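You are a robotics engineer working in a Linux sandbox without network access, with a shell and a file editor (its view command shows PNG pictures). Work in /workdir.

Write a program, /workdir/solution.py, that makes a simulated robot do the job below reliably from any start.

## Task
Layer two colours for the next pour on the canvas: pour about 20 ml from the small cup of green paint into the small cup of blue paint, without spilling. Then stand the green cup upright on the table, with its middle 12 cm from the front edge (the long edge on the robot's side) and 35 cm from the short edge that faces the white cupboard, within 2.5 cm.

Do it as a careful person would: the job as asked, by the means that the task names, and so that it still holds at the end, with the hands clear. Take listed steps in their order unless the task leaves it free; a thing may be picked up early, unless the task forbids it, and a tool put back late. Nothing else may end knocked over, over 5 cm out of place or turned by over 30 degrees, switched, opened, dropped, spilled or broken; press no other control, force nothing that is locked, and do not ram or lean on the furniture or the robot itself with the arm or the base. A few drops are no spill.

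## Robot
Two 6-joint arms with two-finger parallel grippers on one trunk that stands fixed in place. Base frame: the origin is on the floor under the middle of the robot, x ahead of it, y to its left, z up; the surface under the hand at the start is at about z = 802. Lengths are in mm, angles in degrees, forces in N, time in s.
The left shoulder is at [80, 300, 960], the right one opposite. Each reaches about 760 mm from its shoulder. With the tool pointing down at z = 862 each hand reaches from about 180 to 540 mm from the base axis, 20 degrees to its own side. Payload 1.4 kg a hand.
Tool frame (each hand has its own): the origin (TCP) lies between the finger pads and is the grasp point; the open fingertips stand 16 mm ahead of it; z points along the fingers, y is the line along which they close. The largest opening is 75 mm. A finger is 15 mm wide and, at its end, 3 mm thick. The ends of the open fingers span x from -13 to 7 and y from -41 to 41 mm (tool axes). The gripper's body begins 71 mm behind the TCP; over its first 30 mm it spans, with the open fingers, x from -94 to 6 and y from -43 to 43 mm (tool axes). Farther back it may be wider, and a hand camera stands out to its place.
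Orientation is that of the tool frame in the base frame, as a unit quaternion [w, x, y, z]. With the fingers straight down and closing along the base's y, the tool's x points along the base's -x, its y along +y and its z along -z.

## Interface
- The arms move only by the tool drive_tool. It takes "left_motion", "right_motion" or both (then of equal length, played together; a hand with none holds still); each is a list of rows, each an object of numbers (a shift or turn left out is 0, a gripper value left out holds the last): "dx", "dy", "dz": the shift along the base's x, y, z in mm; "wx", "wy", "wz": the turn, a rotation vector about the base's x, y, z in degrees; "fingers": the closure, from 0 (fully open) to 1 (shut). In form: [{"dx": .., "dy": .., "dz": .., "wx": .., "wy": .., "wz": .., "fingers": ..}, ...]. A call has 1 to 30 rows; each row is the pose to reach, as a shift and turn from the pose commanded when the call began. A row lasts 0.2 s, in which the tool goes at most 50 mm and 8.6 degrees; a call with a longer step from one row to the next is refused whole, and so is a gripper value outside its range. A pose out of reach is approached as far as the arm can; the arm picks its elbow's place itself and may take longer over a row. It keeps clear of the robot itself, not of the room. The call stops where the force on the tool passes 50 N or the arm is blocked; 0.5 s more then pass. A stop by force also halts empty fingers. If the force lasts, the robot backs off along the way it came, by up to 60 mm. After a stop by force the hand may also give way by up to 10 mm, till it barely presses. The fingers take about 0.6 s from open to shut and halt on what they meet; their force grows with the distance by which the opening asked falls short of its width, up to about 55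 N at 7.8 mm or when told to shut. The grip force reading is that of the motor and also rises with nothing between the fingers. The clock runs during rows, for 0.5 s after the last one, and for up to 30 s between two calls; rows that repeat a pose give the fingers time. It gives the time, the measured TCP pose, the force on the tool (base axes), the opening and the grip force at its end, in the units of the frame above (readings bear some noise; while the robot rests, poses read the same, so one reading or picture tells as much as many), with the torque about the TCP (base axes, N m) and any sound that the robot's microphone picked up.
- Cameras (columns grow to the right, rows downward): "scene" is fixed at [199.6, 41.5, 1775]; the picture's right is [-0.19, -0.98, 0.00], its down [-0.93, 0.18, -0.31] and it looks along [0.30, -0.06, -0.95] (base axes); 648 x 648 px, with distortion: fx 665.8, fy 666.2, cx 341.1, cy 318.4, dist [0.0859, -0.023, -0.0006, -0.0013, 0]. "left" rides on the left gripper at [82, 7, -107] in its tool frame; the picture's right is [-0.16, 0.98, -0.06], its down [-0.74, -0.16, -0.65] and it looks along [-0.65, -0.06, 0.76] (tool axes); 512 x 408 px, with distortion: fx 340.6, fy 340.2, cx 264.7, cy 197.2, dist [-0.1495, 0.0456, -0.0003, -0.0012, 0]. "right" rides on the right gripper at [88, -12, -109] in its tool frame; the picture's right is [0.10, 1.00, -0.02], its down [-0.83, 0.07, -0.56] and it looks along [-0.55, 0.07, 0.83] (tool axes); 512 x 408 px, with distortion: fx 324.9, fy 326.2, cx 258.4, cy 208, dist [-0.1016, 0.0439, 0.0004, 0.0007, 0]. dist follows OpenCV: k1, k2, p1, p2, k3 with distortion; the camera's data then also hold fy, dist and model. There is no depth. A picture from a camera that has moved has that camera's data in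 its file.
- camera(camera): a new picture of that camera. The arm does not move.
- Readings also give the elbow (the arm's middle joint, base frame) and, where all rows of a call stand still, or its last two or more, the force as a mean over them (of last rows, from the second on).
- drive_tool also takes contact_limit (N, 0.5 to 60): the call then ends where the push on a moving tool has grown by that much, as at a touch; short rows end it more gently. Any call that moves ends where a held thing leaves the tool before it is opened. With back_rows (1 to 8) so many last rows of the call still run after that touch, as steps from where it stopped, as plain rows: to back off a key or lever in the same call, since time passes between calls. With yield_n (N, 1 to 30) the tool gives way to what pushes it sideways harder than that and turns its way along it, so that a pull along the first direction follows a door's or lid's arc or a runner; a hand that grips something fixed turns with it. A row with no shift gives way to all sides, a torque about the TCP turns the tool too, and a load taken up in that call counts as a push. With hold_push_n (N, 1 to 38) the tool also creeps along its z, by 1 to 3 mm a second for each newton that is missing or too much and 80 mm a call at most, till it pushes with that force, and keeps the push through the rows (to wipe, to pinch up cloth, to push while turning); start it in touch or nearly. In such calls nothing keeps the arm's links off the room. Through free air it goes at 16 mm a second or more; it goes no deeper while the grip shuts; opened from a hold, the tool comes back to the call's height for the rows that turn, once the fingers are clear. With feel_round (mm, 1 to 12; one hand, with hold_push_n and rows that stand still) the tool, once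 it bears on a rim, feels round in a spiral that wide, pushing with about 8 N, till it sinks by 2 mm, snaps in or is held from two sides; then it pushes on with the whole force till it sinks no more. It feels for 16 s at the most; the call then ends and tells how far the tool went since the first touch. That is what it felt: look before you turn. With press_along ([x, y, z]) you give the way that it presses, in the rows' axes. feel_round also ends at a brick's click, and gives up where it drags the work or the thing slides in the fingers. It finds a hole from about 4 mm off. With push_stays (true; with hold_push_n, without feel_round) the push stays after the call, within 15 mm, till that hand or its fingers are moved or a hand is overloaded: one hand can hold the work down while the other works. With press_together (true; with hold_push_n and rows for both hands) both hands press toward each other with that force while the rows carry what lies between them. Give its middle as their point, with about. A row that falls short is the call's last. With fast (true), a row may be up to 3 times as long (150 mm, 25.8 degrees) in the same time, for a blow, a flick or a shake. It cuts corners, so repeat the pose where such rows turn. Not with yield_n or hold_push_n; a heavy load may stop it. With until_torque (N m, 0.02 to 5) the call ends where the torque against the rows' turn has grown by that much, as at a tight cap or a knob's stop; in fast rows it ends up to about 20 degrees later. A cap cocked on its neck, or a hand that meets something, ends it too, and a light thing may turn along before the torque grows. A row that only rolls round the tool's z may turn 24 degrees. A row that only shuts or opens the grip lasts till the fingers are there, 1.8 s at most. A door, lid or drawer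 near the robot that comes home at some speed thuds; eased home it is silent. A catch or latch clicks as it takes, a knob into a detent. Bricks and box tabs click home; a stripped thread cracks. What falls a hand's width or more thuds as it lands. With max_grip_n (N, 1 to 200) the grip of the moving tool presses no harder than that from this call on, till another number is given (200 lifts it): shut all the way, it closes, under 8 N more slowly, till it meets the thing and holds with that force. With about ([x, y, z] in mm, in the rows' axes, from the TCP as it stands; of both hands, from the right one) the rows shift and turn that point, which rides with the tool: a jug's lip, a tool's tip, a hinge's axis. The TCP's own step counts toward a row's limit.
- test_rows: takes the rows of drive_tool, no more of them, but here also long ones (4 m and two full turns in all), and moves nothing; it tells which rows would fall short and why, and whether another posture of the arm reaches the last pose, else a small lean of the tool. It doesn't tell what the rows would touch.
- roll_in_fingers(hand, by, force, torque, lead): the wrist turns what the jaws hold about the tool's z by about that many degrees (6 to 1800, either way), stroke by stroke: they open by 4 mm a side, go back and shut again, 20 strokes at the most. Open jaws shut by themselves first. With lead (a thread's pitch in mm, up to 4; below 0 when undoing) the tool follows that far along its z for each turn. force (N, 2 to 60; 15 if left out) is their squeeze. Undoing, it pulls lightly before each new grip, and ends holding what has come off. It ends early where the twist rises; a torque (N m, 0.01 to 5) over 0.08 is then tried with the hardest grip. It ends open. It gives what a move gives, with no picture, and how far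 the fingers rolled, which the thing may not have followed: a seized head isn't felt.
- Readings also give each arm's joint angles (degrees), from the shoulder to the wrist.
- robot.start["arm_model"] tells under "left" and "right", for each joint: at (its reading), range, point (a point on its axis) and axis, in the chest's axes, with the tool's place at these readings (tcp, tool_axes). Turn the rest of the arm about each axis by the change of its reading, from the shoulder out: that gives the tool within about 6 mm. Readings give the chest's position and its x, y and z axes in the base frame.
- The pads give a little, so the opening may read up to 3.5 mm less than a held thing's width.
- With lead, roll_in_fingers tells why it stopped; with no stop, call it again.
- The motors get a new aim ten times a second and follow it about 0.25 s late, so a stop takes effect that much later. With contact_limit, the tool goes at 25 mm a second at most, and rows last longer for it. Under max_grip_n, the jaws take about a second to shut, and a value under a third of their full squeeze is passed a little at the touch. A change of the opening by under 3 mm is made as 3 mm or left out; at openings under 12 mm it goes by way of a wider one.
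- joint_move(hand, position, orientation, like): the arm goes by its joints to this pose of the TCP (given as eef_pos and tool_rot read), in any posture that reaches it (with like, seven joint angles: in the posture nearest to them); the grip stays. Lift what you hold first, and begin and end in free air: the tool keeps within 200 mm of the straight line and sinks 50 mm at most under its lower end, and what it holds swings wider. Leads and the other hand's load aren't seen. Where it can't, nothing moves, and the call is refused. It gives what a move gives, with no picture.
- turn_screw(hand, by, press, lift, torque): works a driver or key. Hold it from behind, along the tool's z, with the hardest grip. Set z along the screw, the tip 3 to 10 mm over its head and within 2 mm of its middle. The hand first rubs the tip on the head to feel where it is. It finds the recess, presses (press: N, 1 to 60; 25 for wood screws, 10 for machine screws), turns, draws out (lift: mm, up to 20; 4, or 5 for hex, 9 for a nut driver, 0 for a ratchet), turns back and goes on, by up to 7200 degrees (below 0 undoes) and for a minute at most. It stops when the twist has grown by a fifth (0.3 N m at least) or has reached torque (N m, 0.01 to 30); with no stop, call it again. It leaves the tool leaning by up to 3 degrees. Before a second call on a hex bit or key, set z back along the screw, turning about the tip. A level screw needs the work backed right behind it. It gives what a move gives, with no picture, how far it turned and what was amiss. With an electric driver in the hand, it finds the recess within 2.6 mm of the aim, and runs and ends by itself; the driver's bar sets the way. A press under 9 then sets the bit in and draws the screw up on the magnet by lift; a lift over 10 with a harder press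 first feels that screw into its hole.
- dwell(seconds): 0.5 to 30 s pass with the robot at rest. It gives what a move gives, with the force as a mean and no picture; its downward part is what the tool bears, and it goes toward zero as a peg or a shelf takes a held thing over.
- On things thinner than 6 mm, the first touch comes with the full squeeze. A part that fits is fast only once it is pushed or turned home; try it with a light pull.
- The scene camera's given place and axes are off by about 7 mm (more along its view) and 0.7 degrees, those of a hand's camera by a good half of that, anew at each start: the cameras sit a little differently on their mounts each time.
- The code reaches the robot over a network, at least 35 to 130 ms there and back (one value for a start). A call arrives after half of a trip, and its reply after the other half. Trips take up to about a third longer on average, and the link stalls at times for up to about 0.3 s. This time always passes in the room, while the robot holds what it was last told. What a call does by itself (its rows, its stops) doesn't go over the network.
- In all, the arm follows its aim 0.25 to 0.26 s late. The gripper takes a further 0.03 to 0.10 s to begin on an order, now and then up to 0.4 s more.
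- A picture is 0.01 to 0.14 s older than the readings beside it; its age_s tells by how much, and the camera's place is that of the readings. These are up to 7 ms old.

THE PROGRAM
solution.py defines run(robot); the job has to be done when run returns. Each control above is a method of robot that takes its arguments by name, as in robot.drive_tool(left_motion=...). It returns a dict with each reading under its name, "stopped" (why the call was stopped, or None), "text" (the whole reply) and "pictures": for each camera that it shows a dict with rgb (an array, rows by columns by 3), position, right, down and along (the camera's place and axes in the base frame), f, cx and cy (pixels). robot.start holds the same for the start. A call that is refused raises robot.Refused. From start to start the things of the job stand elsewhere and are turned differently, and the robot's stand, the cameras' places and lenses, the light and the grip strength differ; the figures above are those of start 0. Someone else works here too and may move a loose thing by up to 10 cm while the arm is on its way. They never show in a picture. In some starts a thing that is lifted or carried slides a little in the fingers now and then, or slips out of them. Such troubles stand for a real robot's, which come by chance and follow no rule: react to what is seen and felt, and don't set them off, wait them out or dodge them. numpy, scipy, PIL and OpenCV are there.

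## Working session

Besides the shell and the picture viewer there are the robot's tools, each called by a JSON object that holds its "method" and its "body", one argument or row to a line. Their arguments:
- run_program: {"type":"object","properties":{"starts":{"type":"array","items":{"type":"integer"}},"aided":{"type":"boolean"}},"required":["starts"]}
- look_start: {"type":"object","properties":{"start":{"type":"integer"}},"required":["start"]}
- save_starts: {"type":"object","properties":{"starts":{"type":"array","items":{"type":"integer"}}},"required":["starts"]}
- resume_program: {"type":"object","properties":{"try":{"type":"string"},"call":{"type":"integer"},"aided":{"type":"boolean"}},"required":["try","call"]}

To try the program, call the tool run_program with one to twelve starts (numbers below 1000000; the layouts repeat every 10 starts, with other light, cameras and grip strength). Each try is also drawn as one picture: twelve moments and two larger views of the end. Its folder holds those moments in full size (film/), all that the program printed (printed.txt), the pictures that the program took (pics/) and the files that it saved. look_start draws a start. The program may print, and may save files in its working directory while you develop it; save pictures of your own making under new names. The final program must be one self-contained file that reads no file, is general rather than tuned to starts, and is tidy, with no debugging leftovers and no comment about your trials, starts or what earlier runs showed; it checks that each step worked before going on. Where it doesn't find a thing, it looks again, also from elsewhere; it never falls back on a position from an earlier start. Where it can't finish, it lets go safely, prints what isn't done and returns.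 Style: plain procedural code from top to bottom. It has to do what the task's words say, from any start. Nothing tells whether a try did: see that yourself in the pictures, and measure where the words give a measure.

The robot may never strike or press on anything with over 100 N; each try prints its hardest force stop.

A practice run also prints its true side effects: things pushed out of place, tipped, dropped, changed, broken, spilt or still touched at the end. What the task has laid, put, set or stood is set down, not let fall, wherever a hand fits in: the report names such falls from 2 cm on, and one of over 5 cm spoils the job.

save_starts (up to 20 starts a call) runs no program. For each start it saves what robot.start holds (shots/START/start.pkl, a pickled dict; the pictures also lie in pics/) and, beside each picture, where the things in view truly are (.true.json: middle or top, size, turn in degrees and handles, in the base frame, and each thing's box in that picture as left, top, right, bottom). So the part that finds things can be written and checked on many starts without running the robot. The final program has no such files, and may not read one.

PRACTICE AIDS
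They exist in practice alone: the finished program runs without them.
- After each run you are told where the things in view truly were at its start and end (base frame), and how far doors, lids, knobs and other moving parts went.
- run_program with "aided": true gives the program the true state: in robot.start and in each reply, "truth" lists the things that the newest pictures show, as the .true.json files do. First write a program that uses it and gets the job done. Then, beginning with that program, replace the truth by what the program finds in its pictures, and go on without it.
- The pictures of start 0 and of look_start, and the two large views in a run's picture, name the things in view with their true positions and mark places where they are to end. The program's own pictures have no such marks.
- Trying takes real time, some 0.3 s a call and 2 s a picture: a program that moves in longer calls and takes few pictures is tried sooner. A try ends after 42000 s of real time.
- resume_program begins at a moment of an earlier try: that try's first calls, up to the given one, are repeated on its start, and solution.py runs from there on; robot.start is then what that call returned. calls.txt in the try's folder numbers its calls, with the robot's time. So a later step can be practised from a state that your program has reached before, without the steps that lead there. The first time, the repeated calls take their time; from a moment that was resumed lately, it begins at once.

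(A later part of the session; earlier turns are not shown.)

```bash
cd /workdir && cat src/d_table.py src/e_arm.py
```

```text
# ---------------------------------------------------------------- seeing the table

def top_view(picture, camera, free, points):
    """Colours of a grid of points on the table, and which of them the camera sees."""
    pixels = project(picture, apply(inverse(camera), points))
    return sample(picture["rgb"].astype(np.float32), pixels), sample(free, pixels) > 0.99


def find_edge(view, table_frame, depth, span, skew):
    """Find where the dark table ends against the lighter floor.

    The edge is sought along the frame's y within span, up to depth either side of its origin and up to skew
    degrees askew, with the floor toward x. Gives the two ends of the stretch that was seen.
    """
    across, along = np.arange(-depth - 150, depth + 150, 2.0), np.arange(*span, 4.0)
    points = np.stack([*np.meshgrid(across, along), np.zeros((len(along), len(across)))], axis=-1)
    rgb, seen = top_view(*view, apply(table_frame, points))
    seen = cv2.erode(seen.astype(np.uint8), np.ones((5, 13), np.uint8)) > 0
    logs = cv2.blur(np.log(rgb + 8), (3, 3))
    inner, outer = np.roll(logs, 3, axis=1), np.roll(logs, -3, axis=1)
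    lighter = (outer - inner).mean(axis=2)
    step = np.maximum(lighter, -0.5 * lighter) + 3 * (outer - inner).std(axis=2)  # glare can outshine the floor
    lasts = np.abs(np.roll(logs, -7, axis=1) - outer).max(axis=2) < 0.08 + 0.3 * step
    floor_like = (outer.max(axis=2) < np.log(200)) & (outer.std(axis=2) < 0.3)
    votes = np.tanh(np.maximum(step - 0.08, 0) / 0.25) * (seen & lasts & floor_like)

    rows, columns = np.arange(len(along))[:, None], np.flatnonzero(np.abs(across) <= depth)
    best, line = 0.0, None
    for angle in np.arange(-skew, skew + 0.1, 0.4):
        lines = columns + np.round(along * np.tan(np.radians(angle)) / 2).astype(int)[:, None]
        support, length = votes[rows, lines].sum(axis=0), seen[rows, lines].sum(axis=0)
        dark = (votes * np.clip(5.3 - inner.mean(axis=2), 0, 1.5))[rows, lines].sum(axis=0)
        scores = dark * support / (length + 10) * (support > 18) * (support > 0.3 * length)
        if scores.max() > best:
            best, line = scores.max(), lines[:, scores.argmax()]
    if line is None:
        return None
    found = votes[rows[:, 0], line] > 0.3
    x = (across[line] + 2 * (peak(gaussian_filter1d(step, 1.0)[rows, line[:, None] + np.arange(-4, 5)])[0] - 4))[found]
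    y = along[found]
    offset, slope = least_squares(lambda p: p[0] + p[1] * y - x, np.polyfit(y, x, 1)[::-1], loss="cauchy").x
    ends = np.array([[offset + slope * end, end, 0] for end in np.percentile(y, [8, 92])])
    eye = apply(inverse(table_frame), view[1][:3, 3])
    overhang = max(eye[0] - offset - slope * eye[1], 0)
    ends[:, 0] -= overhang * TABLE_THICKNESS / eye[2]  # from beyond the edge, the top's dark side shows too
    return apply(table_frame, ends)


def height_map(view, table, cups):
    """A cautious guess at how high things stand on the dark table: pale ones low, coloured ones as high as a cup."""
    points = MAP_POINTS + UP * table
    picture, camera, free = view
    for foot in cups:
        cup = cv2.dilate(cup_silhouette(picture, inverse(camera) @ frame(foot)), np.ones((7, 7), np.uint8))
        free = free * (1 - cup)
    rgb, seen = top_view(picture, camera, free, points)
    rgb = cv2.blur(rgb, (3, 3)) + 4
    bare = rgb[seen & (rgb.mean(axis=2) <= np.percentile(rgb[seen].mean(axis=1), 50))].mean(axis=0)
    rgb *= bare.mean() / bare
    light, spread = rgb.max(axis=2), np.ptp(rgb, axis=2)
    pale = light > 0.7 * np.percentile(light[seen], 98)
    coloured = (spread > 0.5 * light) & (light > 1.3 * bare.mean())
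    heights = np.where(points[..., 0] < np.max(PLATFORM, axis=0)[0], 60.0, 0.0)
    for things, height in ((pale, 28.0), (coloured, CUP_HEIGHT)):
        solid = cv2.morphologyEx((things & seen).astype(np.uint8), cv2.MORPH_OPEN, np.ones((4, 4), np.uint8))
        heights = np.maximum(heights, height * solid)
    return heights


# ---------------------------------------------------------------- the arms

def tool_axes(heading, pitch):
    """Axes of a tool that points along a heading, pitch degrees below the level, and closes level."""
    return rot([0, 0, heading]) @ rot([0, pitch + 90, 0])


def bearing(state, hand, place):
    """Heading from an arm's base to a place."""
    return heading_of(place - state["start"]["arm_model"][hand]["point"][0])


def joints(state, hand):
    return np.array(state["now"][hand + "_joint angles"], float)[JOINTS]


def forward(state, hand, angles):
    """The tool's frame that the motors report at these joint angles."""
    model = state["start"]["arm_model"][hand]
    pose = frame(state["start"]["chest position"])
    for joint, angle in zip(JOINTS, angles):
        turn = rot(np.multiply(model["axis"][joint], angle - model["at"][joint]))
        pose = pose @ frame(model["point"][joint] - turn @ model["point"][joint], turn)
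    return pose @ frame(model["tcp"], np.transpose(model["tool_axes"]))


def true_tool(state, hand, angles=None, errors=None):
    """The tool's frame with the arm's estimated errors (joint offsets and a shift) taken into account."""
    angles = joints(state, hand) if angles is None else angles
    errors = state["errors"][hand] if errors is None else errors
    return frame(errors[6:]) @ forward(state, hand, angles + errors[:6])


def solve_joints(state, hand, target, guess=(0, 40, 80, 20, 90, 0), reluctance=0.0):
    """Joint readings that bring the tool truly to a frame, and by how much it would fall short."""
    def misses(angles):
        miss = true_tool(state, hand, angles) - target
        return np.concatenate([miss[:3, 3], 200 * miss[:3, :3].ravel(), reluctance * JOINT_LAG[0] * (angles - guess)])

    low, high = JOINT_RANGE
    solution = least_squares(misses, np.clip(guess, low + 1, high - 1), bounds=(low, high), xtol=1e-4, ftol=1e-3)
    return solution.x, np.linalg.norm(solution.fun)


def reaches(state, hand, *targets):
    return all(solve_joints(state, hand, target)[1] < 0.5 for target in targets)


def drive(state, hand, rows, **options):
    """Play rows; a stop or a shortfall is a setback."""
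    reply = state["now"] = state["robot"].drive_tool(**{hand + "_motion": rows}, **options)
    trouble = reply["stopped"] or next((f"{key}: {reply[key]}" for key in reply if "out of reach" in key), None)
    if trouble:
        state["aims"][hand], state["leads"][hand] = joints(state, hand), np.zeros(6)
        raise Setback(trouble)


def send_aims(state, hand, aims):
    """Command the tool through the poses of a series of joint angles, a row or more for each."""
    poses = [forward(state, hand, state["aims"][hand])]
    for before, aim in zip([state["aims"][hand], *aims], aims):
        shift, turn = gap_between(poses[-1], forward(state, hand, aim))
        count = 1 + int(max(np.linalg.norm(shift) / 45, np.linalg.norm(turn) / 7.8))
        poses += [forward(state, hand, angles) for angles in np.linspace(before, aim, count + 1)[1:]]
    poses.append(poses[-1])
    for first in range(0, len(poses) - 1, 30):
        steps = [np.concatenate(gap_between(poses[first], pose)).tolist() for pose in poses[first + 1:first + 31]]
        drive(state, hand, [dict(zip(("dx", "dy", "dz", "wx", "wy", "wz"), step)) for step in steps])
    state["aims"][hand] = aims[-1]


def follow(state, hand, path):
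    """Lead the joints along a path, aiming ahead of each by what its friction holds it back."""
    lead = state["leads"][hand]
    trim = state["aims"][hand] - path[0] - lead  # what this posture needs on top; it fades on a long way
    aims = []
    for before, angles in zip(path, path[1:]):
        lead = np.clip(lead + 3 * (angles - before), *JOINT_LAG)
        aims.append(angles + lead + trim / (1 + np.sum((angles - path[0]) ** 2) / 25 ** 2))
    state["leads"][hand] = lead
    send_aims(state, hand, aims)


def move(state, hand, target, pace=1.0, within=None):
    """Ease the tool along a line to a true frame; with within, nudge it on till it is that near."""
    here = true_tool(state, hand)
    shift, turn = gap_between(here, target)
    count = int(np.hypot(np.linalg.norm(shift) / 27, np.linalg.norm(turn) / 4.8) / pace) + 2
    path = [joints(state, hand)]
    for share in np.sin(np.linspace(0, np.pi / 2, count + 1)[1:]) ** 2:
        path.append(solve_joints(state, hand, between(here, target, share), path[-1])[0])
    follow(state, hand, path)
    for _ in range(5 if within else 0):
        shift, turn = gap_between(true_tool(state, hand), true_tool(state, hand, path[-1]))
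        note("      nudge", shift, turn, level=2)
        if np.linalg.norm(shift) < within and np.linalg.norm(turn) < 0.8:
            break
        angles = joints(state, hand)
        nearer = solve_joints(state, hand, true_tool(state, hand, path[-1]), angles, reluctance=4.0)[0]
        follow(state, hand, np.linspace(angles, nearer, 3))


def relax(state, hand):
    """Take the aim back to where the arm stands, so that it presses on nothing."""
    send_aims(state, hand, np.linspace(state["aims"][hand], joints(state, hand), 4)[1:])
    state["leads"][hand] = np.zeros(6)


def set_gap(state, hand, gap):
    drive(state, hand, [{"fingers": float(1 - gap / OPENING)}] * 3, max_grip_n=GRIP_FORCE)


def wait(state, seconds):
    state["now"] = state["robot"].dwell(seconds=seconds)


def rise(state, hand):
    """Bring a low hand straight up, above the cups."""
    tool = true_tool(state, hand)
    lack = state["table"] + CUP_HEIGHT + 55 - min(tool[2, 3], (tool @ state["mounts"][hand])[2, 3])
    if lack > 5:
        move(state, hand, frame(UP * lack) @ tool, pace=0.4)


def park(state, hand):
    rest = frame([330, 330 * SIDES[hand], state["table"] + 200], tool_axes(0, 65))
    if np.linalg.norm(gap_between(true_tool(state, hand), rest)[0]) > 30:
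        rise(state, hand)
        move(state, hand, rest)
```

```bash
cd /workdir && cat src/f_look.py
```

```text
# ---------------------------------------------------------------- looking and calibrating

def clear_of_robot(state, picture):
    """1 where the robot's platform and arms leave the scene camera's view free."""
    free = np.ones(picture["rgb"].shape[:2], np.float32)
    ball = unit(np.array(list(product((-1, 0, 1), repeat=3)), float))
    parts = [PLATFORM]
    for hand in SIDES:
        tool = true_tool(state, hand)
        shoulder = np.add(state["start"]["chest position"], state["start"]["arm_model"][hand]["point"][1])
        elbow, wrist = np.array(state["now"][hand + "_elbow"]), apply(tool, [-50, 0, -230])
        half = state["now"][hand + "_finger_gap"] / 2 + 8
        fingers = [*product((-15, 8), (-half, half), [20]), *product((-100, 10), (-60, 60), (-70, -200))]
        parts += [np.r_[shoulder + 55 * ball, elbow + 55 * ball], np.r_[elbow + 65 * ball, wrist + 65 * ball],
                  apply(tool, fingers), apply(tool, np.r_[state["mounts"][hand][:3, 3] + 28 * ball, [0, 0, -140] + 20 * ball])]
    for part in parts:
        fill_hull(free, project(picture, apply(inverse(camera_frame(picture)), part)), 0)
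    return free


def look(state, name):
    """A new picture, with the camera's best known frame and the part of the view that is free."""
    picture = state["robot"].camera(camera=name)["pictures"][name]
    if name == "scene":
        return picture, camera_frame(picture), clear_of_robot(state, picture)
    mount = state["mounts"][name]
    return picture, true_tool(state, name) @ mount, clear_of_hand(picture, inverse(mount), state["now"][name + "_finger_gap"])


def find_fingertip(picture, tip, root):
    """Pixel of a dark finger's end against a light background, from the expected pixels of its end and root."""
    grey = cv2.GaussianBlur(picture["rgb"].astype(np.float32).max(axis=2), (0, 0), 0.7)
    near = cv2.circle(np.zeros(grey.shape, np.uint8), (int(tip[0]), int(tip[1])), 50, 1, -1) > 0
    dark, light = np.percentile(grey[near], [1, 50])
    if light <= 1.7 * dark:
        return None
    _, labels, stats, _ = cv2.connectedComponentsWithStats((near & (grey < (light + dark) / 2)).astype(np.uint8))
    pixels = np.argwhere(labels == 1 + stats[1:, cv2.CC_STAT_AREA].argmax())[:, ::-1]
    end = pixels[np.argsort(pixels @ (tip - root))[-8:]].mean(axis=0)
    return end if np.linalg.norm(end - tip) < 35 else None


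def calibrate_mount(state, hand):
    """Hold the open fingers up against the light and correct the camera's seat from where it sees their ends."""
    mount = state["mounts"][hand]
    for pitch in (4, -8, 14, -2):
        move(state, hand, frame([480, 300 * SIDES[hand], state["table"] + 290], tool_axes(0, pitch)))
        picture = look(state, hand)[0]
        half = state["now"][hand + "_finger_gap"] / 2
        tips = np.array([np.add(FINGERTIP, [0, half, 0]) * [1, side, 1] for side in (-1, 1)])
        roots = np.array([[3, side * (half + 4), -25] for side in (-1, 1)])
        seen = [find_fingertip(picture, *project(picture, apply(inverse(mount), pair))) for pair in zip(tips, roots)]
        if any(pixel is None for pixel in seen):
            continue

        def misses(x):
            pixels = project(picture, apply(inverse(frame(x[:3]) @ mount @ frame(axes=rot(x[3:]))), tips))
            return np.r_[(pixels - seen).ravel(), x[:3] / 3.0, x[3:] / 0.3]

        solution = least_squares(misses, np.zeros(6))
        note("mount", hand, pitch, solution.x, solution.cost)
        if solution.cost < 15:
            state["mounts"][hand] = frame(solution.x[:3]) @ mount @ frame(axes=rot(solution.x[3:]))
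            return
    print(f"The {hand} camera did not make out its fingertips; its seat is taken as given.")


def short_edge_offsets(state, hand, errors=None):
    """How far along the front edge lie the points of the short edge that an arm's camera has seen."""
    offsets = []
    for angles, directions in state["edges"][hand]:
        camera = inverse(state["front"]) @ true_tool(state, hand, angles, errors) @ state["mounts"][hand]
        offsets += list(meet_plane(camera, directions, 0)[:, 1])
    return np.array(offsets)


def calibrate_arm(state, hand):
    """Estimate the arm's errors from all its camera's sightings of the cups and of the table's short edge."""
    def misses(errors):
        parts = [errors / ARM_ERROR_SPREAD]
        for age, sighting in enumerate(reversed(state["sightings"][hand])):
            camera = true_tool(state, hand, sighting["angles"], errors) @ state["mounts"][hand]
            cup = camera @ sighting["cup"]
            miss, sightline = foot_of(cup) - sighting["foot"], cup[:3, 3] - camera[:3, 3]
            distance, weight = np.linalg.norm(sightline), sighting["whole"] ** 2 * (0.6 + 0.6 / (1 + age))
            parts.append(weight * np.r_[np.cross(miss, sightline / distance) / (1 + distance / 200),
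                                        miss @ sightline / distance / (1 + (distance / 170) ** 2),
                                        np.degrees(cup[:2, 2]) / (1 + distance / 250)])
        if state["edges"][hand]:
            offsets = short_edge_offsets(state, hand, errors)
            parts.append((offsets - offsets.mean()) / 2.5)
        return np.concatenate(parts)

    state["errors"][hand] = least_squares(misses, state["errors"][hand], loss="soft_l1", f_scale=2.0,
                                          x_scale=ARM_ERROR_SPREAD, ftol=1e-5).x


def standing(state):
    """Colours of the cups that are on the table."""
    return ["blue"] if state["grip"] else ["blue", "green"]


def overview(state):
    """Update the standing cups' places from the scene camera. Gives its view and the colours that it saw.

    Sightings of a cup that was hidden from this camera are kept only if the cup turns out not to have moved.
    """
    _, camera, _ = view = look(state, "scene")
    seen = []
    for colour in standing(state):
        fit = find_cup_anywhere(*view, colour, state["table"], (12, 0.3))
        if not fit:
            continue
        seen.append(colour)
        foot = state["cups"][colour] = meet_plane(camera, apply(fit["cup"], [UP * 35]), state["table"] + 35)[0] - UP * 35
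        for sightings in state["sightings"].values():
            for sighting in sightings:
                sighting["sure"] |= sighting["colour"] == colour and np.linalg.norm(sighting["foot"] - foot) < 5
            sightings[:] = [sighting for sighting in sightings if sighting["sure"] or sighting["colour"] != colour]
    note("  overview", len(LOG) - 1, {c: state["cups"][c] for c in seen}, level=1)
    return view, seen


def sight(state, hand):
    """Look at the standing cups from above and from a hand. Gives their feet as the hand sees them."""
    confirmed = overview(state)[1]
    picture, camera, free = look(state, hand)
    if state["grip"]:
        held = inverse(camera) @ true_tool(state, state["grip"]["hand"]) @ state["grip"]["cup"]
        free = free * (1 - cv2.dilate(cup_silhouette(picture, held), np.ones((7, 7), np.uint8)))
    slack, spread = (25, (8, 2)) if len(state["sightings"][hand]) >= 3 else (90, (30, 6))
    fits = {}
    for colour in standing(state):
        foot = state["cups"].get(colour)
        fit = foot is not None and find_cup_near(picture, colour, free, inverse(camera) @ frame(foot), spread, 12)
        note("  sight", hand, len(LOG) - 1, colour, *([foot_of(camera @ fit["cup"]) - foot, np.degrees((camera @ fit["cup"])[:2, 2]), fit["share"], fit["whole"]] if fit else ["-"]), level=1)
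        if fit and np.linalg.norm(foot_of(camera @ fit["cup"]) - foot) < slack:
            fits[colour] = dict(fit, angles=joints(state, hand), colour=colour, foot=foot, sure=colour in confirmed)
            state["sightings"][hand].append(fits[colour])
        elif colour not in confirmed:
            fit = find_cup_anywhere(picture, camera, free, colour, state["table"], (30, 6))
            if fit and abs(foot_of(camera @ fit["cup"])[2] - state["table"]) < slack:
                state["cups"][colour] = np.r_[foot_of(camera @ fit["cup"])[:2], state["table"]]
                fits[colour] = fit
                note("  MOVED by hand view", colour, state["cups"][colour])
    if "green" in fits and fits["green"]["whole"] > 0.8:
        state["levels"] += paint_level(picture, fits["green"]["cup"], UP)
    calibrate_arm(state, hand)
    camera = true_tool(state, hand) @ state["mounts"][hand]
    note("  errors", hand, state["errors"][hand], level=1)
    return {colour: foot_of(camera @ fit["cup"]) for colour, fit in fits.items()}


def viewpoint(state, hand, foot, heading, pitch, distance):
    """The tool's frame that shows a cup from a distance, in the part of the picture that the fingers leave free."""
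    picture = state["start"]["pictures"][hand]
    rows, columns, _ = picture["rgb"].shape
    middle = apply(state["mounts"][hand], distance * rays(picture, [columns / 2, 0.23 * rows])[0])
    return frame(foot + UP * CUP_HEIGHT / 2, tool_axes(heading, pitch)) @ frame(-middle)


def view_cup(state, hand, colour, distance, swing=0, pitches=(65, 58, 51, 44)):
    """Point a hand's camera at a cup from above and behind it, and take a sighting."""
    foot = state["cups"][colour]
    for farther, pitch in product((0, 60, 120, 200), pitches):
        pose = viewpoint(state, hand, foot, bearing(state, hand, foot) + swing, pitch, distance + farther)
        if reaches(state, hand, pose):
            rise(state, hand)
            move(state, hand, pose)
            break
    return sight(state, hand).get(colour)


def find_cups(state):
    """Park the arms, find both cups and map what else is on the table; the hands search what the scene camera misses."""
    for hand in SIDES:
        park(state, hand)
    view, seen = overview(state)
    state["heights"] = height_map(view, state["table"], [state["cups"][colour] for colour in seen])
    for hand, swing in product(SIDES, (25, 55, 0)):
        if set(seen) == set(HUES):
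            break
        heading = -SIDES[hand] * swing
        base = frame([60, 300 * SIDES[hand], state["table"]], rot([0, 0, heading]))
        move(state, hand, base @ frame([330, 0, 220], tool_axes(0, 68)))
        seen += list(sight(state, hand)) + overview(state)[1]
        park(state, hand)
    for colour in set(HUES) - set(seen):
        raise Setback(f"the {colour} cup was not seen standing on the table")


def sight_short_edge(state, hand):
    """Note where a hand's camera sees the table's short edge on the robot's right, where the white cupboard stands."""
    view = look(state, hand)
    ends = find_edge(view, state["front"] @ frame([0, 530, 0], rot([0, 0, 90])), 170, (10, 400), 4)
    note("  edge", len(LOG) - 1, None if ends is None else apply(inverse(state["front"]), ends)[:, :2].ravel(), level=1)
    if ends is not None:
        state["edges"][hand].append((joints(state, hand), apply(inverse(view[1]), ends)))
```

```bash
cd /workdir && cat src/g_task.py
```

```text
# ---------------------------------------------------------------- planning

def headroom(state, places, radius):
    """Least height of points above whatever stands on the table within a radius, the green cup aside."""
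    rooms = []
    for place in places:
        near = np.linalg.norm(MAP_POINTS[..., :2] - place[:2], axis=-1) < radius
        over_blue = np.linalg.norm((state["cups"]["blue"] - place)[:2]) < radius + RIM_RADIUS
        rooms.append(place[2] - state["table"] - state["heights"][near].max(initial=CUP_HEIGHT * over_blue))
    return min(rooms)


def camera_room(state, hand, tool):
    """Free height under the hand's camera, which is its lowest part."""
    return headroom(state, [(tool @ state["mounts"][hand])[:3, 3]], CAMERA_RADIUS + 20) - CAMERA_RADIUS


def pinch(side, pitch, depth, short):
    """The tool's frame on a cup's left (1) or right (-1) wall, in the frame of the cup's foot."""
    wall = frame([0, side * (RIM_RADIUS - WALL / 2), CUP_HEIGHT], rot([-side * np.degrees(WALL_SLOPE), 0, 0]))
    ahead = depth / np.tan(np.radians(pitch)) / 2 - 2 - short
    return wall @ frame([ahead, 0, -depth], tool_axes(0, pitch)) @ frame([-FINGERTIP[0], 0, -FINGERTIP[2]])


def holding(grip, cup):
    """The tool's frame that brings the held cup to a frame."""
    return cup @ inverse(grip["cup"])


def on_table(state, cup):
    """The upright frame on the table under a cup."""
    return frame([*cup[:2, 3], state["table"]], rot([0, 0, heading_of(cup[:3, 0])]))


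def beside(blue, side):
    """The green cup's frame, upright next to the blue one."""
    return blue @ frame([0, side * (2 * RIM_RADIUS + 28), 0])


def tipped(blue, side, tilt, short=4.0):
    """The green cup's frame with its lip short of the blue cup's middle, as low as its wall clears the rim."""
    height = min(CUP_HEIGHT, RIM_RADIUS / np.tan(np.radians(tilt) + WALL_SLOPE)) + 13
    lip = frame([0, side * short, CUP_HEIGHT + height], rot([side * tilt, 0, 0]))
    return blue @ lip @ frame([0, side * RIM_RADIUS, -CUP_HEIGHT])


def facings(state, hand, place):
    """Upright frames at a place that head away from an arm, the straightest first."""
    return [frame(place, rot([0, 0, bearing(state, hand, place) + swing])) for swing in SWINGS]


def plan_pour(state, grip):
    """The blue cup's frame, headed so that the arm can go through the whole pour with this grip."""
    for blue in facings(state, grip["hand"], state["cups"]["blue"]):
        cups = [beside(blue, grip["side"]), tipped(blue, grip["side"], 35, 50), tipped(blue, grip["side"], 72)]
        if reaches(state, grip["hand"], *[holding(grip, frame(blue[:3, 0] * spare + UP * 20) @ cup)
                                          for cup in cups for spare in (15, -15)]):
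            return blue
    return None


def plan_stand(state, grip, place):
    """The held cup's frame at a place on the table, headed so that the arm gets there with room for its camera."""
    cups = [cup for cup in facings(state, grip["hand"], place)
            if reaches(state, grip["hand"], *[frame(UP * lift) @ holding(grip, cup) for lift in (-15, 40)])]
    return max(cups, key=lambda cup: round(min(camera_room(state, grip["hand"], holding(grip, cup)), 15)), default=None)


def plan_grip(state, to_pour):
    """The best pinch on the green cup: deep, straight, with room for the camera and, if need be, fit to pour with."""
    options = []
    for hand, side, (rank, shape) in product(SIDES, (-1, 1), enumerate(PINCHES)):
        for swing, cup in zip(SWINGS, facings(state, hand, state["cups"]["green"])):
            tool = cup @ pinch(side, *shape)
            room = camera_room(state, hand, tool)
            cost = (rank + abs(swing) / 15 + max(15 - room, 0) / 3 + 2 * max(-room, 0)
                    + (3 if shape[1] < POURING_DEPTH else 1.5 * (side != SIDES[hand])))
            options.append((cost, {"hand": hand, "side": side, "pitch": shape[0], "depth": shape[1], "tool": tool,
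                                   "place": state["cups"]["green"], "cup": inverse(pinch(side, *shape[:2], 0))}))
    unfit = []
    for cost, grip in sorted(options, key=lambda option: option[0]):
        kind = grip["hand"], grip["side"], grip["depth"]
        if kind not in unfit and reaches(state, grip["hand"], grip["tool"]):
            if not to_pour or grip["depth"] < POURING_DEPTH or plan_pour(state, grip) is not None:
                note("plan", kind, "cost", cost, "room", camera_room(state, grip["hand"], grip["tool"]), solve_joints(state, grip["hand"], grip["tool"])[0])
                return grip
            unfit.append(kind)
    raise Setback("neither hand reaches the green cup")


def plan_free_place(state, reach):
    """The nearest free place on the table for the held cup, within a reach of its arm."""
    grip = state["grip"]
    hand = grip["hand"]
    base = state["start"]["arm_model"][hand]["point"][0]
    here = on_table(state, true_tool(state, hand) @ grip["cup"])[:3, 3]

    def cost(place):
        tool = holding(grip, frame(place, rot([0, 0, bearing(state, hand, place)])))
        return (np.linalg.norm(place - here) / 10 - 3 * headroom(state, [place], RIM_RADIUS + 12)
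                - headroom(state, [place], RIM_RADIUS + 45) / 4 - 2 * min(camera_room(state, hand, tool), 10))

    places = [here + [x, y, 0] for x, y in product(range(-200, 201, 20), repeat=2)]
    return min((place for place in places if 350 < np.linalg.norm((place - base)[:2]) < reach
                and apply(inverse(state["front"]), place)[0] < -2 * RIM_RADIUS), key=cost)


# ---------------------------------------------------------------- handling the green cup

def pinched(state, hand):
    return 1.2 < state["now"][hand + "_finger_gap"] < 16.0


def check_hold(state):
    """See that the cup is still in the fingers, how it sits in them and how high its paint stands."""
    grip = state["grip"]
    picture, camera, free = look(state, grip["hand"])
    mount = state["mounts"][grip["hand"]]
    fit = find_cup_near(picture, "green", np.ones_like(free), inverse(mount) @ grip["cup"], (8, 5), 10)
    note("  hold", len(LOG) - 1, state["now"][grip["hand"] + "_finger_gap"], *([*gap_between(np.eye(4), inverse(grip["cup"]) @ mount @ fit["cup"]), fit["share"], "at", (camera @ fit["cup"])[:3, 3], lean_of(camera @ fit["cup"])] if fit else ["-"]), tr(state), level=1)
    if not fit or not pinched(state, grip["hand"]):
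        raise Setback("the green cup is not in the fingers as it should be")
    grip["cup"] = mount @ fit["cup"]
    if apply(inverse(grip["cup"]), FINGERTIP)[2] > CUP_HEIGHT - 0.45 * grip["depth"]:
        raise Setback("the green cup hangs too low in the fingers")
    if fit["share"] > 0.75 and lean_of(camera @ fit["cup"]) < 12:
        state["levels"] += paint_level(picture, fit["cup"], (camera @ fit["cup"])[2, :3])


def take_green(state, to_pour):
    """Pinch the green cup's wall and lift it a little."""
    find_cups(state)
    grip = plan_grip(state, to_pour)
    hand = grip["hand"]
    set_gap(state, hand, OPENING)
    hover = viewpoint(state, hand, grip["place"], heading_of(grip["tool"][:3, 1]) - 90, grip["pitch"] + 12, 215)
    move(state, hand, frame(UP * 50) @ hover)
    move(state, hand, hover, pace=0.5)
    seen = sight(state, hand).get("green")
    if seen is None or np.linalg.norm(seen - grip["place"]) > 15:
        raise Setback("the green cup is not where it was")
    if camera_room(state, hand, grip["tool"]) < -18:
        raise Setback("there is no room for the hand behind the green cup")
    tool = frame(seen - grip["place"]) @ grip["tool"]
    set_gap(state, hand, STRADDLE)
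    move(state, hand, frame(UP * (grip["depth"] + 16)) @ tool, pace=0.4, within=5)
    move(state, hand, frame(UP * 8) @ tool, pace=0.2)
    move(state, hand, tool, pace=0.15, within=2.5)
    note("  down", *gap_between(tool, true_tool(state, hand)), tr(state), level=1)
    state["grip"] = grip
    set_gap(state, hand, 0)
    if not pinched(state, hand):
        raise Setback("the fingers missed the cup's wall")
    move(state, hand, frame(UP * 16) @ true_tool(state, hand), pace=0.15, within=5)
    check_hold(state)


def carry(state, cup):
    """Carry the held cup to just above a frame on the table, no higher than the things on the way demand."""
    grip = state["grip"]
    hand = grip["hand"]
    start = on_table(state, true_tool(state, hand) @ grip["cup"])
    way = [between(start, cup, share) for share in np.linspace(0, 1, 15)]
    room = min(headroom(state, [step[:3, 3] for step in way], RIM_RADIUS + 15),
               *[camera_room(state, hand, holding(grip, step)) for step in way])
    lift = frame(UP * (22 - room))
    note("carry", 22 - room, "to", cup[:3, 3])
    move(state, hand, lift @ holding(grip, start), pace=0.3, within=6)
    move(state, hand, lift @ holding(grip, cup), pace=0.4, within=6)
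    check_hold(state)
    return lift @ cup


def release(state, cup):
    """Lower the held cup to a frame till the table bears it, let go and lift the hand off it."""
    grip = state["grip"]
    hand, tool = grip["hand"], holding(grip, cup)
    if pinched(state, hand):
        move(state, hand, frame(UP * 12) @ tool, pace=0.25, within=2.5)
        for depth in (4, 9, 14):
            move(state, hand, frame(-UP * depth) @ tool, pace=0.1)
            note("  lower", depth, gap_between(tool, true_tool(state, hand))[0], state["now"][hand + "_ft_force"], level=1)
            if true_tool(state, hand)[2, 3] > tool[2, 3] - depth + 3:
                break
        relax(state, hand)
        note("  rest", look(state, hand) and len(LOG) - 1, gap_between(tool, true_tool(state, hand))[0], tr(state), level=1)
    set_gap(state, hand, STRADDLE)
    state["grip"], state["cups"]["green"] = None, cup[:3, 3]
    rise(state, hand)


def put_down(state, place):
    cup = plan_stand(state, state["grip"], place)
    if cup is None:
        raise Setback("the arm does not reach the place for the green cup")
    carry(state, cup)
    release(state, cup)


# ---------------------------------------------------------------- the steps of the job

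def get_ready(state):
    """Find the table's height and the cups, and calibrate both arms on them."""
    picture, camera, _ = view = look(state, "scene")
    fits = [find_cup_anywhere(*view, colour, TABLE_NOMINAL, (12, 0.3)) for colour in HUES]
    heights = [apply(camera, 1.01 * fit["cup"][:3, 3])[2] for fit in fits if fit]  # blur makes an outline look larger
    state["table"] = np.mean([TABLE_NOMINAL, *heights, *heights])
    for hand in SIDES:
        calibrate_mount(state, hand)
    find_cups(state)
    for hand, side in SIDES.items():
        view_cup(state, hand, "green", 380, -12 * side)
        view_cup(state, hand, "green", 260, 12 * side)
        view_cup(state, hand, "blue", 250)
        park(state, hand)
        if len(state["sightings"][hand]) < 2:
            raise Setback(f"the {hand} camera did not see the cups")


def measure_goal(state):
    """Find the table's front edge and its short edge, and from them the green cup's place."""
    find_cups(state)
    ends = find_edge(look(state, "scene"), frame([310, 0, state["table"]], rot([0, 0, 180])), 150, (-400, 400), 14)
    if ends is None:
        raise Setback("the table's front edge was not seen")
    along = unit(ends[1] - ends[0])
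    state["front"] = frame(ends[0] - along * ends[0, 1] / along[1], np.c_[np.cross(along, UP), along, UP])
    set_gap(state, "right", 10)
    for place, heading, pitch in (([330, -230, 260], 5, 68), ([380, -350, 220], -10, 85), ([400, -480, 220], -20, 82)):
        move(state, "right", frame(place + UP * state["table"], tool_axes(heading, pitch)))
        sight(state, "right")
        sight_short_edge(state, "right")
    calibrate_arm(state, "right")
    short = short_edge_offsets(state, "right")
    note("short", short, state["errors"]["right"])
    if len(short) < 4 or np.sort(np.abs(short - np.median(short)))[3] > 12:
        state["edges"]["right"] = []
        raise Setback("the table's short edge was not seen")
    state["goal"] = apply(state["front"], [-FROM_FRONT_EDGE, np.median(short) - FROM_SHORT_EDGE, 0])
    note("goal", state["goal"])


def volume_left(state):
    """The green paint's volume, from several looks at its level."""
    grip = state["grip"]
    for _ in range(5):
        if len(state["levels"]) >= 3 and np.sort(np.abs(state["levels"] - np.median(state["levels"])))[2] < 1.0:
            break
        move(state, grip["hand"], frame(UP * 8) @ true_tool(state, grip["hand"]), pace=0.2)
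        check_hold(state)
    if not state["levels"]:
        raise Setback("the green paint's level could not be seen")
    note("levels", np.array(state["levels"]), volume_at(np.median(state["levels"])))
    return volume_at(np.median(state["levels"]))


def tilt_keeping(volume):
    return brentq(lambda tilt: volume_kept(tilt) - np.clip(volume, volume_kept(85), volume_kept(20)), 19, 86)


def confirm_blue(state, blue):
    """The blue cup's frame after a last look, from the other hand if the pouring one cannot see it."""
    hand = state["grip"]["hand"]
    seen = sight(state, hand).get("blue")
    if seen is None:
        other = next(name for name in SIDES if name != hand)
        if view_cup(state, other, "blue", 400, pitches=(58, 65, 72)) is not None or "blue" in overview(state)[1]:
            seen = state["cups"]["blue"]
        park(state, other)
    if seen is None or np.linalg.norm(seen - blue[:3, 3]) > 18:
        raise Setback("the blue cup is not where it was")
    return frame(seen, blue[:3, :3])


def tip_out(state, blue, upright, volume, keep):
    """Tip the held cup over the blue one till it keeps a volume, and bring it back upright."""
    grip = state["grip"]
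    hand, side = grip["hand"], grip["side"]
    ready, tilt = tilt_keeping(volume) - 12, tilt_keeping(keep)
    move(state, hand, holding(grip, tipped(blue, side, ready, 50)), pace=0.3)
    try:
        move(state, hand, holding(grip, tipped(blue, side, ready)), pace=0.3, within=5)
        check_hold(state)
        blue = confirm_blue(state, blue)
        move(state, hand, holding(grip, tipped(blue, side, ready + 6)), pace=0.3, within=5)
        state["levels"] = []
        move(state, hand, holding(grip, tipped(blue, side, tilt)), pace=0.2, within=5)
        wait(state, 5)
        note("tipped", look(state, hand) and len(LOG) - 1, "asked", tilt, "got", lean_of(true_tool(state, hand) @ grip["cup"]), "keep", keep, tr(state))
    finally:
        move(state, hand, holding(grip, tipped(blue, side, ready)), pace=0.6)
        wait(state, 2)
        move(state, hand, holding(grip, tipped(blue, side, ready, 50)), pace=0.3)
        move(state, hand, holding(grip, upright), pace=0.3, within=6)
    wait(state, 2)
    check_hold(state)


def pour(state):
    """Pour the green paint onto the blue, gauging it by the level that is left."""
    take_green(state, to_pour=True)
    if state["grip"]["depth"] < POURING_DEPTH:
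        put_down(state, plan_free_place(state, 640))
        take_green(state, to_pour=True)
    overview(state)
    blue = plan_pour(state, state["grip"])
    if blue is None:
        raise Setback("the arm does not reach the blue cup")
    upright = carry(state, beside(blue, state["grip"]["side"]))
    volume = volume_left(state)
    wanted = state.setdefault("full", volume) - POUR_VOLUME
    keep = wanted + 0.5
    for _ in range(4):
        if volume < wanted + 2:
            break
        tip_out(state, blue, upright, volume, keep)
        volume = volume_left(state)
        keep -= min(volume - wanted, 6)
        note("POURED", state["full"] - volume)
    if volume >= wanted + 3:
        raise Setback("too little paint has run out")
    print(f"Poured about {state['full'] - volume:.0f} ml.")


def stand_at_goal(state):
    """Stand the green cup at its place, and see from above that it is there."""
    if not state["grip"]:
        take_green(state, to_pour=False)
    hand = state["grip"]["hand"]
    put_down(state, state["goal"])
    view_cup(state, hand, "green", 240)
    find_cups(state)
    miss = np.linalg.norm(state["cups"]["green"] - state["goal"])
    note("PLACED", state["cups"]["green"] - state["goal"])
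    if miss > 10:
        raise Setback(f"the green cup stands {miss:.0f} mm from its place")
    print(f"The green cup stands {miss:.0f} mm from its place.")


def let_go_safely(state):
    """After a setback, stand a held cup on the nearest free place and take the fingers off it."""
    grip = state["grip"]
    if grip and pinched(state, grip["hand"]):
        try:
            put_down(state, plan_free_place(state, 800))
        except (Setback, state["robot"].Refused) as trouble:
            print(f"Setback: {trouble}.")
    if state["grip"]:
        release(state, on_table(state, true_tool(state, grip["hand"]) @ grip["cup"]))


def run(robot):
    start = robot.start
    state = {"robot": robot, "start": start, "now": start, "table": TABLE_NOMINAL, "cups": {}, "levels": [], "grip": None,
             "errors": {}, "sightings": {}, "edges": {}, "aims": {}, "leads": {}, "mounts": {}}
    for hand in SIDES:
        w, x, y, z = start[hand + "_tool_rot"]
        tool = frame(start[hand + "_eef_pos"], Rotation.from_quat([x, y, z, w]).as_matrix())
        state["mounts"][hand] = inverse(tool) @ camera_frame(start["pictures"][hand])
        state["errors"][hand], state["aims"][hand], state["leads"][hand] = np.zeros(9), joints(state, hand), np.zeros(6)
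        state["sightings"][hand], state["edges"][hand] = [], []

    for step in (get_ready, measure_goal, pour, stand_at_goal):
        for _ in range(4):
            try:
                note("STEP", step.__name__, state["now"]["t"], state=state)
                step(state)
                break
            except (Setback, robot.Refused) as trouble:
                note("SETBACK", trouble)
                print(f"Setback: {trouble}.")
                let_go_safely(state)
        else:
            print("Not done.")
            return
```

```bash
cd /workdir && for f in dev/ed.py dev/b.sh dev/dbg.py dev/sum.py dev/v.py dev/t8.py dev/t10.py; do echo "=== $f"; cat $f; done; ls runs
```

```text
=== dev/ed.py
import re
def sub(f,a,b):
    p=f'/workdir/src/{f}.py';s=open(p).read();assert s.count(a)==1,(f,a,s.count(a));open(p,'w').write(s.replace(a,b))
def fn(f,name,new):
    """replace a whole top-level function"""
    p=f'/workdir/src/{f}.py';s=open(p).read();m=re.search(r'^def '+name+r'\(.*?(?=^\S|\Z)'.replace('.*?','[^\n]*\n.*?'),s,re.S|re.M);assert m,name
    tail='\n\n\n' if m.end()<len(s) else '\n'
    open(p,'w').write((s[:m.start()]+(new.strip('\n')+tail if new else '')+s[m.end():]).rstrip('\n')+'\n')
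=== dev/b.sh
cd /workdir && cat src/[a-z]_*.py dev/dbg.py > solution.py && python3 -m py_compile solution.py
=== dev/dbg.py


import pickle
np.set_printoptions(precision=1, suppress=True, linewidth=200)
LOG = []; MOVES = []; KEEP = {}
def note(*a, level=0, state=None):
    if state: KEEP["state"] = state
    open("out.txt", "a").write(f"{level}|" + " ".join(f"{x:.2f}" if isinstance(x, (float, np.floating)) else str(x) for x in a if x is not None) + "\n")
_look = look
def look(state, name):
    r = _look(state, name)
    import sys
    p = dict(r[0]); p["rgb"] = cv2.imencode(".png", p["rgb"])[1]
    LOG.append(dict(name=name, by=sys._getframe(1).f_code.co_name, picture=p, camera=r[1], free=cv2.imencode(".png", r[2].astype(np.uint8))[1], now={k: v for k, v in state["now"].items() if k != "pictures"},
                    mounts=dict(state["mounts"]), errors=dict(state["errors"]), cups=dict(state.get("cups", {})), grip=state["grip"] and dict(state["grip"]), table=state["table"], front=state.get("front")))
    return r
_drive = drive
def drive(state, hand, rows, **o):
    try: _drive(state, hand, rows, **o)
    finally:
        MOVES.append((hand, rows, o, {k: v for k, v in state["now"].items() if k not in ("pictures", "text")}))
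        for k in state["now"]:
            if "sound" in k or "hear" in k: note("SOUND", state["now"]["t"], state["now"][k])
def tr(state, n="green paint cup"):
    t = [x for x in state["now"].get("truth", []) if x["name"] == n]
    return ("TRUE", t[0]["centre"], t[0].get("tilt"), t[0].get("foot_top_z")) if t else None
_run = run
def run(robot):
    try:
        _run(robot)
        st = KEEP["state"]; note("DEVBLUE", len(LOG))
        if not st["grip"]:
            set_gap(st, "left", 75)
            for sw in (0, 25): view_cup(st, "left", "blue", 250, sw)
            park(st, "left")
    finally:
        note("END", KEEP["state"]["now"]["t"], len(LOG), len(MOVES))
        pickle.dump((LOG, {k: v for k, v in robot.start.items() if k != "pictures"}, MOVES, {k: v for k, v in KEEP["state"].items() if k not in ("robot", "start", "now")}), open("log.pkl", "wb"))
=== dev/sum.py
"""usage: sum.py RUN  -> one line a start"""
import sys,re,json;sys.path.insert(0,'/workdir/dev')
from v import *
globals().update(src())
def levels(log,ids,col):
    R=[]
    for i in ids:
        e=log[i]
        if e['name']=='scene' or e['by']!='sight' or e['grip'] or col not in e['cups']: continue
        f=find_cup_near(e['picture'],col,e['free'],inverse(e['camera'])@frame(e['cups'][col]),(30,6),12)
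        if f and f['whole']>.85 and np.linalg.norm(f['cup'][:3,3])<340: R+=paint_level(e['picture'],f['cup'],UP)
    return np.array(R)
for d in sorted(glob.glob(f'/workdir/runs/{int(sys.argv[1]):03d}_start*')):
    s=d.split('start')[-1];log=L(sys.argv[1],s)[0];o=open(d+'/out.txt').read()
    t=re.findall(r'tipped (\d+) asked (\S+) got (\S+) keep (\S+)',o)
    if not t: print(s,'no pour');continue
    b0,b1=levels(log,range(int(t[0][0])),'blue'),levels(log,range(int(t[-1][0]),len(log)),'blue')
    V=re.findall(r'levels \[.*\] (\S+)',o)
    print(s,'tilt',[x[1:3] for x in t],'green ml',V,'poured',re.findall(r'POURED (\S+)',o),'model %.1f'%(float(V[0])-volume_kept(float(t[-1][2]))),'| blue',b0,b1,'rise %.1f'%(volume_at(np.median(b1))-volume_at(np.median(b0))))
=== dev/v.py
"""usage: v.py RUN START indices(a,b or a-b) ncols [scale]  -> v/l.png"""
import sys,glob;sys.path.insert(0,'/workdir/dev')
from mont import *
def L(n,s='*'):
    r=pickle.load(open(glob.glob(f'/workdir/runs/{int(n):03d}_start{s}/log.pkl')[0],'rb'))
    for e in r[0]:
        if e['picture']['rgb'].ndim<3: e['picture']['rgb']=cv2.imdecode(e['picture']['rgb'],-1);e['free']=cv2.imdecode(e['free'],-1).astype(np.float32)
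    return r
def src():
    g={}
    for f in sorted(glob.glob('/workdir/src/*.py')): exec(compile(open(f).read(),f,'exec'),g)
    g['note']=lambda *a,**k:None;g['LOG']=[];g['tr']=lambda *a:None
    return g
np.set_printoptions(precision=1,suppress=True,linewidth=200)
if __name__=='__main__':
    log=L(sys.argv[1],sys.argv[2])[0];ids=[]
    for t in sys.argv[3].split(','):
        a=list(map(int,t.split('-')));ids+=range(a[0],min(a[-1]+1,len(log)))
    sc=float(sys.argv[5]) if len(sys.argv)>5 else 1;ims=[]
    for i in ids:
        e=log[i];im=e['picture']['rgb']
        im=cv2.resize(im,(408,408),interpolation=cv2.INTER_AREA) if e['name']=='scene' else im[::-1,::-1]
        im=cv2.resize(im,None,fx=sc,fy=sc,interpolation=cv2.INTER_AREA if sc<1 else cv2.INTER_CUBIC);cv2.putText(im,f"{i}{e['name'][0]}",(3,18),0,.6,(255,255,0),2);ims.append(im)
    save('/workdir/v/l.png',grid(ims,int(sys.argv[4])))
=== dev/t8.py
import sys,time;sys.path.insert(0,'dev')
from v import *;from tab import truth,goal
G=src();globals().update(G)
def mk(s):
    st=load(s);state={"start":st,"now":st,"table":802.,"cups":{},"levels":[],"grip":None,"errors":{h:np.zeros(9) for h in SIDES},"mounts":{}}
    for h in SIDES: state['mounts'][h]=inverse(true_tool(state,h))@camera_frame(st['pictures'][h])
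    class R:
        def camera(self,camera): return st
    state['robot']=R();return state
if __name__=='__main__':
  ims=[]
  for s in range(40):
    state=mk(s);T=truth(s);view,seen=overview(state)
    H=height_map(view,802,list(state['cups'].values()))
    e=find_edge(view,frame([310,0,802],rot([0,0,180])),150,(-400,400),14)
    u=unit(e[1]-e[0])[:2];vv=np.array([-u[1],u[0]]);corner,gl=goal(T['painting table']);a=np.radians(T['painting table']['yaw']);U=np.array([np.cos(a),np.sin(a)]);V=np.array([-U[1],U[0]])
    print(s,len(seen),'%.1f %.1f %.0f'%(np.degrees(np.arctan2(u[1],u[0])-a),(state['cups']['blue'][:2]-e[0,:2])@vv-(T['blue paint cup']['centre'][:2]-corner)@V,np.linalg.norm(e[1]-e[0])),end=' | ')
    rgb,sn=top_view(*view,MAP_POINTS+UP*802);rgb[~sn]=rgb[~sn]*.5+[0,0,70];rgb=cv2.resize(rgb,None,fx=1.4,fy=1.4).astype(np.uint8);Hh=cv2.resize(H,None,fx=1.4,fy=1.4,interpolation=0)
    rgb[cv2.Canny((Hh>10).astype(np.uint8)*255,1,1)>0]=(0,255,255);rgb[cv2.Canny((Hh>40).astype(np.uint8)*255,1,1)>0]=(255,0,255);ims.append(rgb.transpose(1,0,2)[::-1,::-1])
  save('v/l.png',grid(ims[:12]+ims[28:40],6))
=== dev/t10.py
from t8 import *
for s in range(10):
    state=mk(s);T=truth(s);view,seen=overview(state);state['heights']=height_map(view,802,list(state['cups'].values()))
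    z=state['table']=T['painting table']['foot_top_z'][1];state['cups']={c:np.r_[T[c+' paint cup']['centre'][:2],z] for c in HUES};gl=np.r_[goal(T['painting table'])[1],z]
    hd=lambda F,h:round(np.degrees(np.arctan2(F[1,0],F[0,0]))-bearing(state,h,F[:3,3]))
    G['note']=lambda *a,**k:print('  ',*[round(x,1) if isinstance(x,float) else x for x in a]);print(s);t0=time.time()
    g=plan_grip(state,True)
    if g['depth']<POURING_DEPTH:
        state['grip']=g;q=plan_nearer_place(state);print('   nearer',state['cups']['green'],q,hd(plan_stand(state,g,q),g['hand']));state['cups']['green']=q;g=plan_grip(state,True)
    h=g['hand'];b=plan_pour(state,g);c=plan_stand(state,g,gl)
    print('   pour',hd(b,h),solve_joints(state,h,holding(g,tipped(b,g['side'],62)))[0],'stand',c is not None and (hd(c,h),solve_joints(state,h,holding(g,c))[0]),round(time.time()-t0,1))
002_start0
003_start0
003_start1
003_start4
003_start5
004_start3
005_start3
006_start3
011_start0
011_start9
012_start1
012_start4
012_start7
012_start9
```

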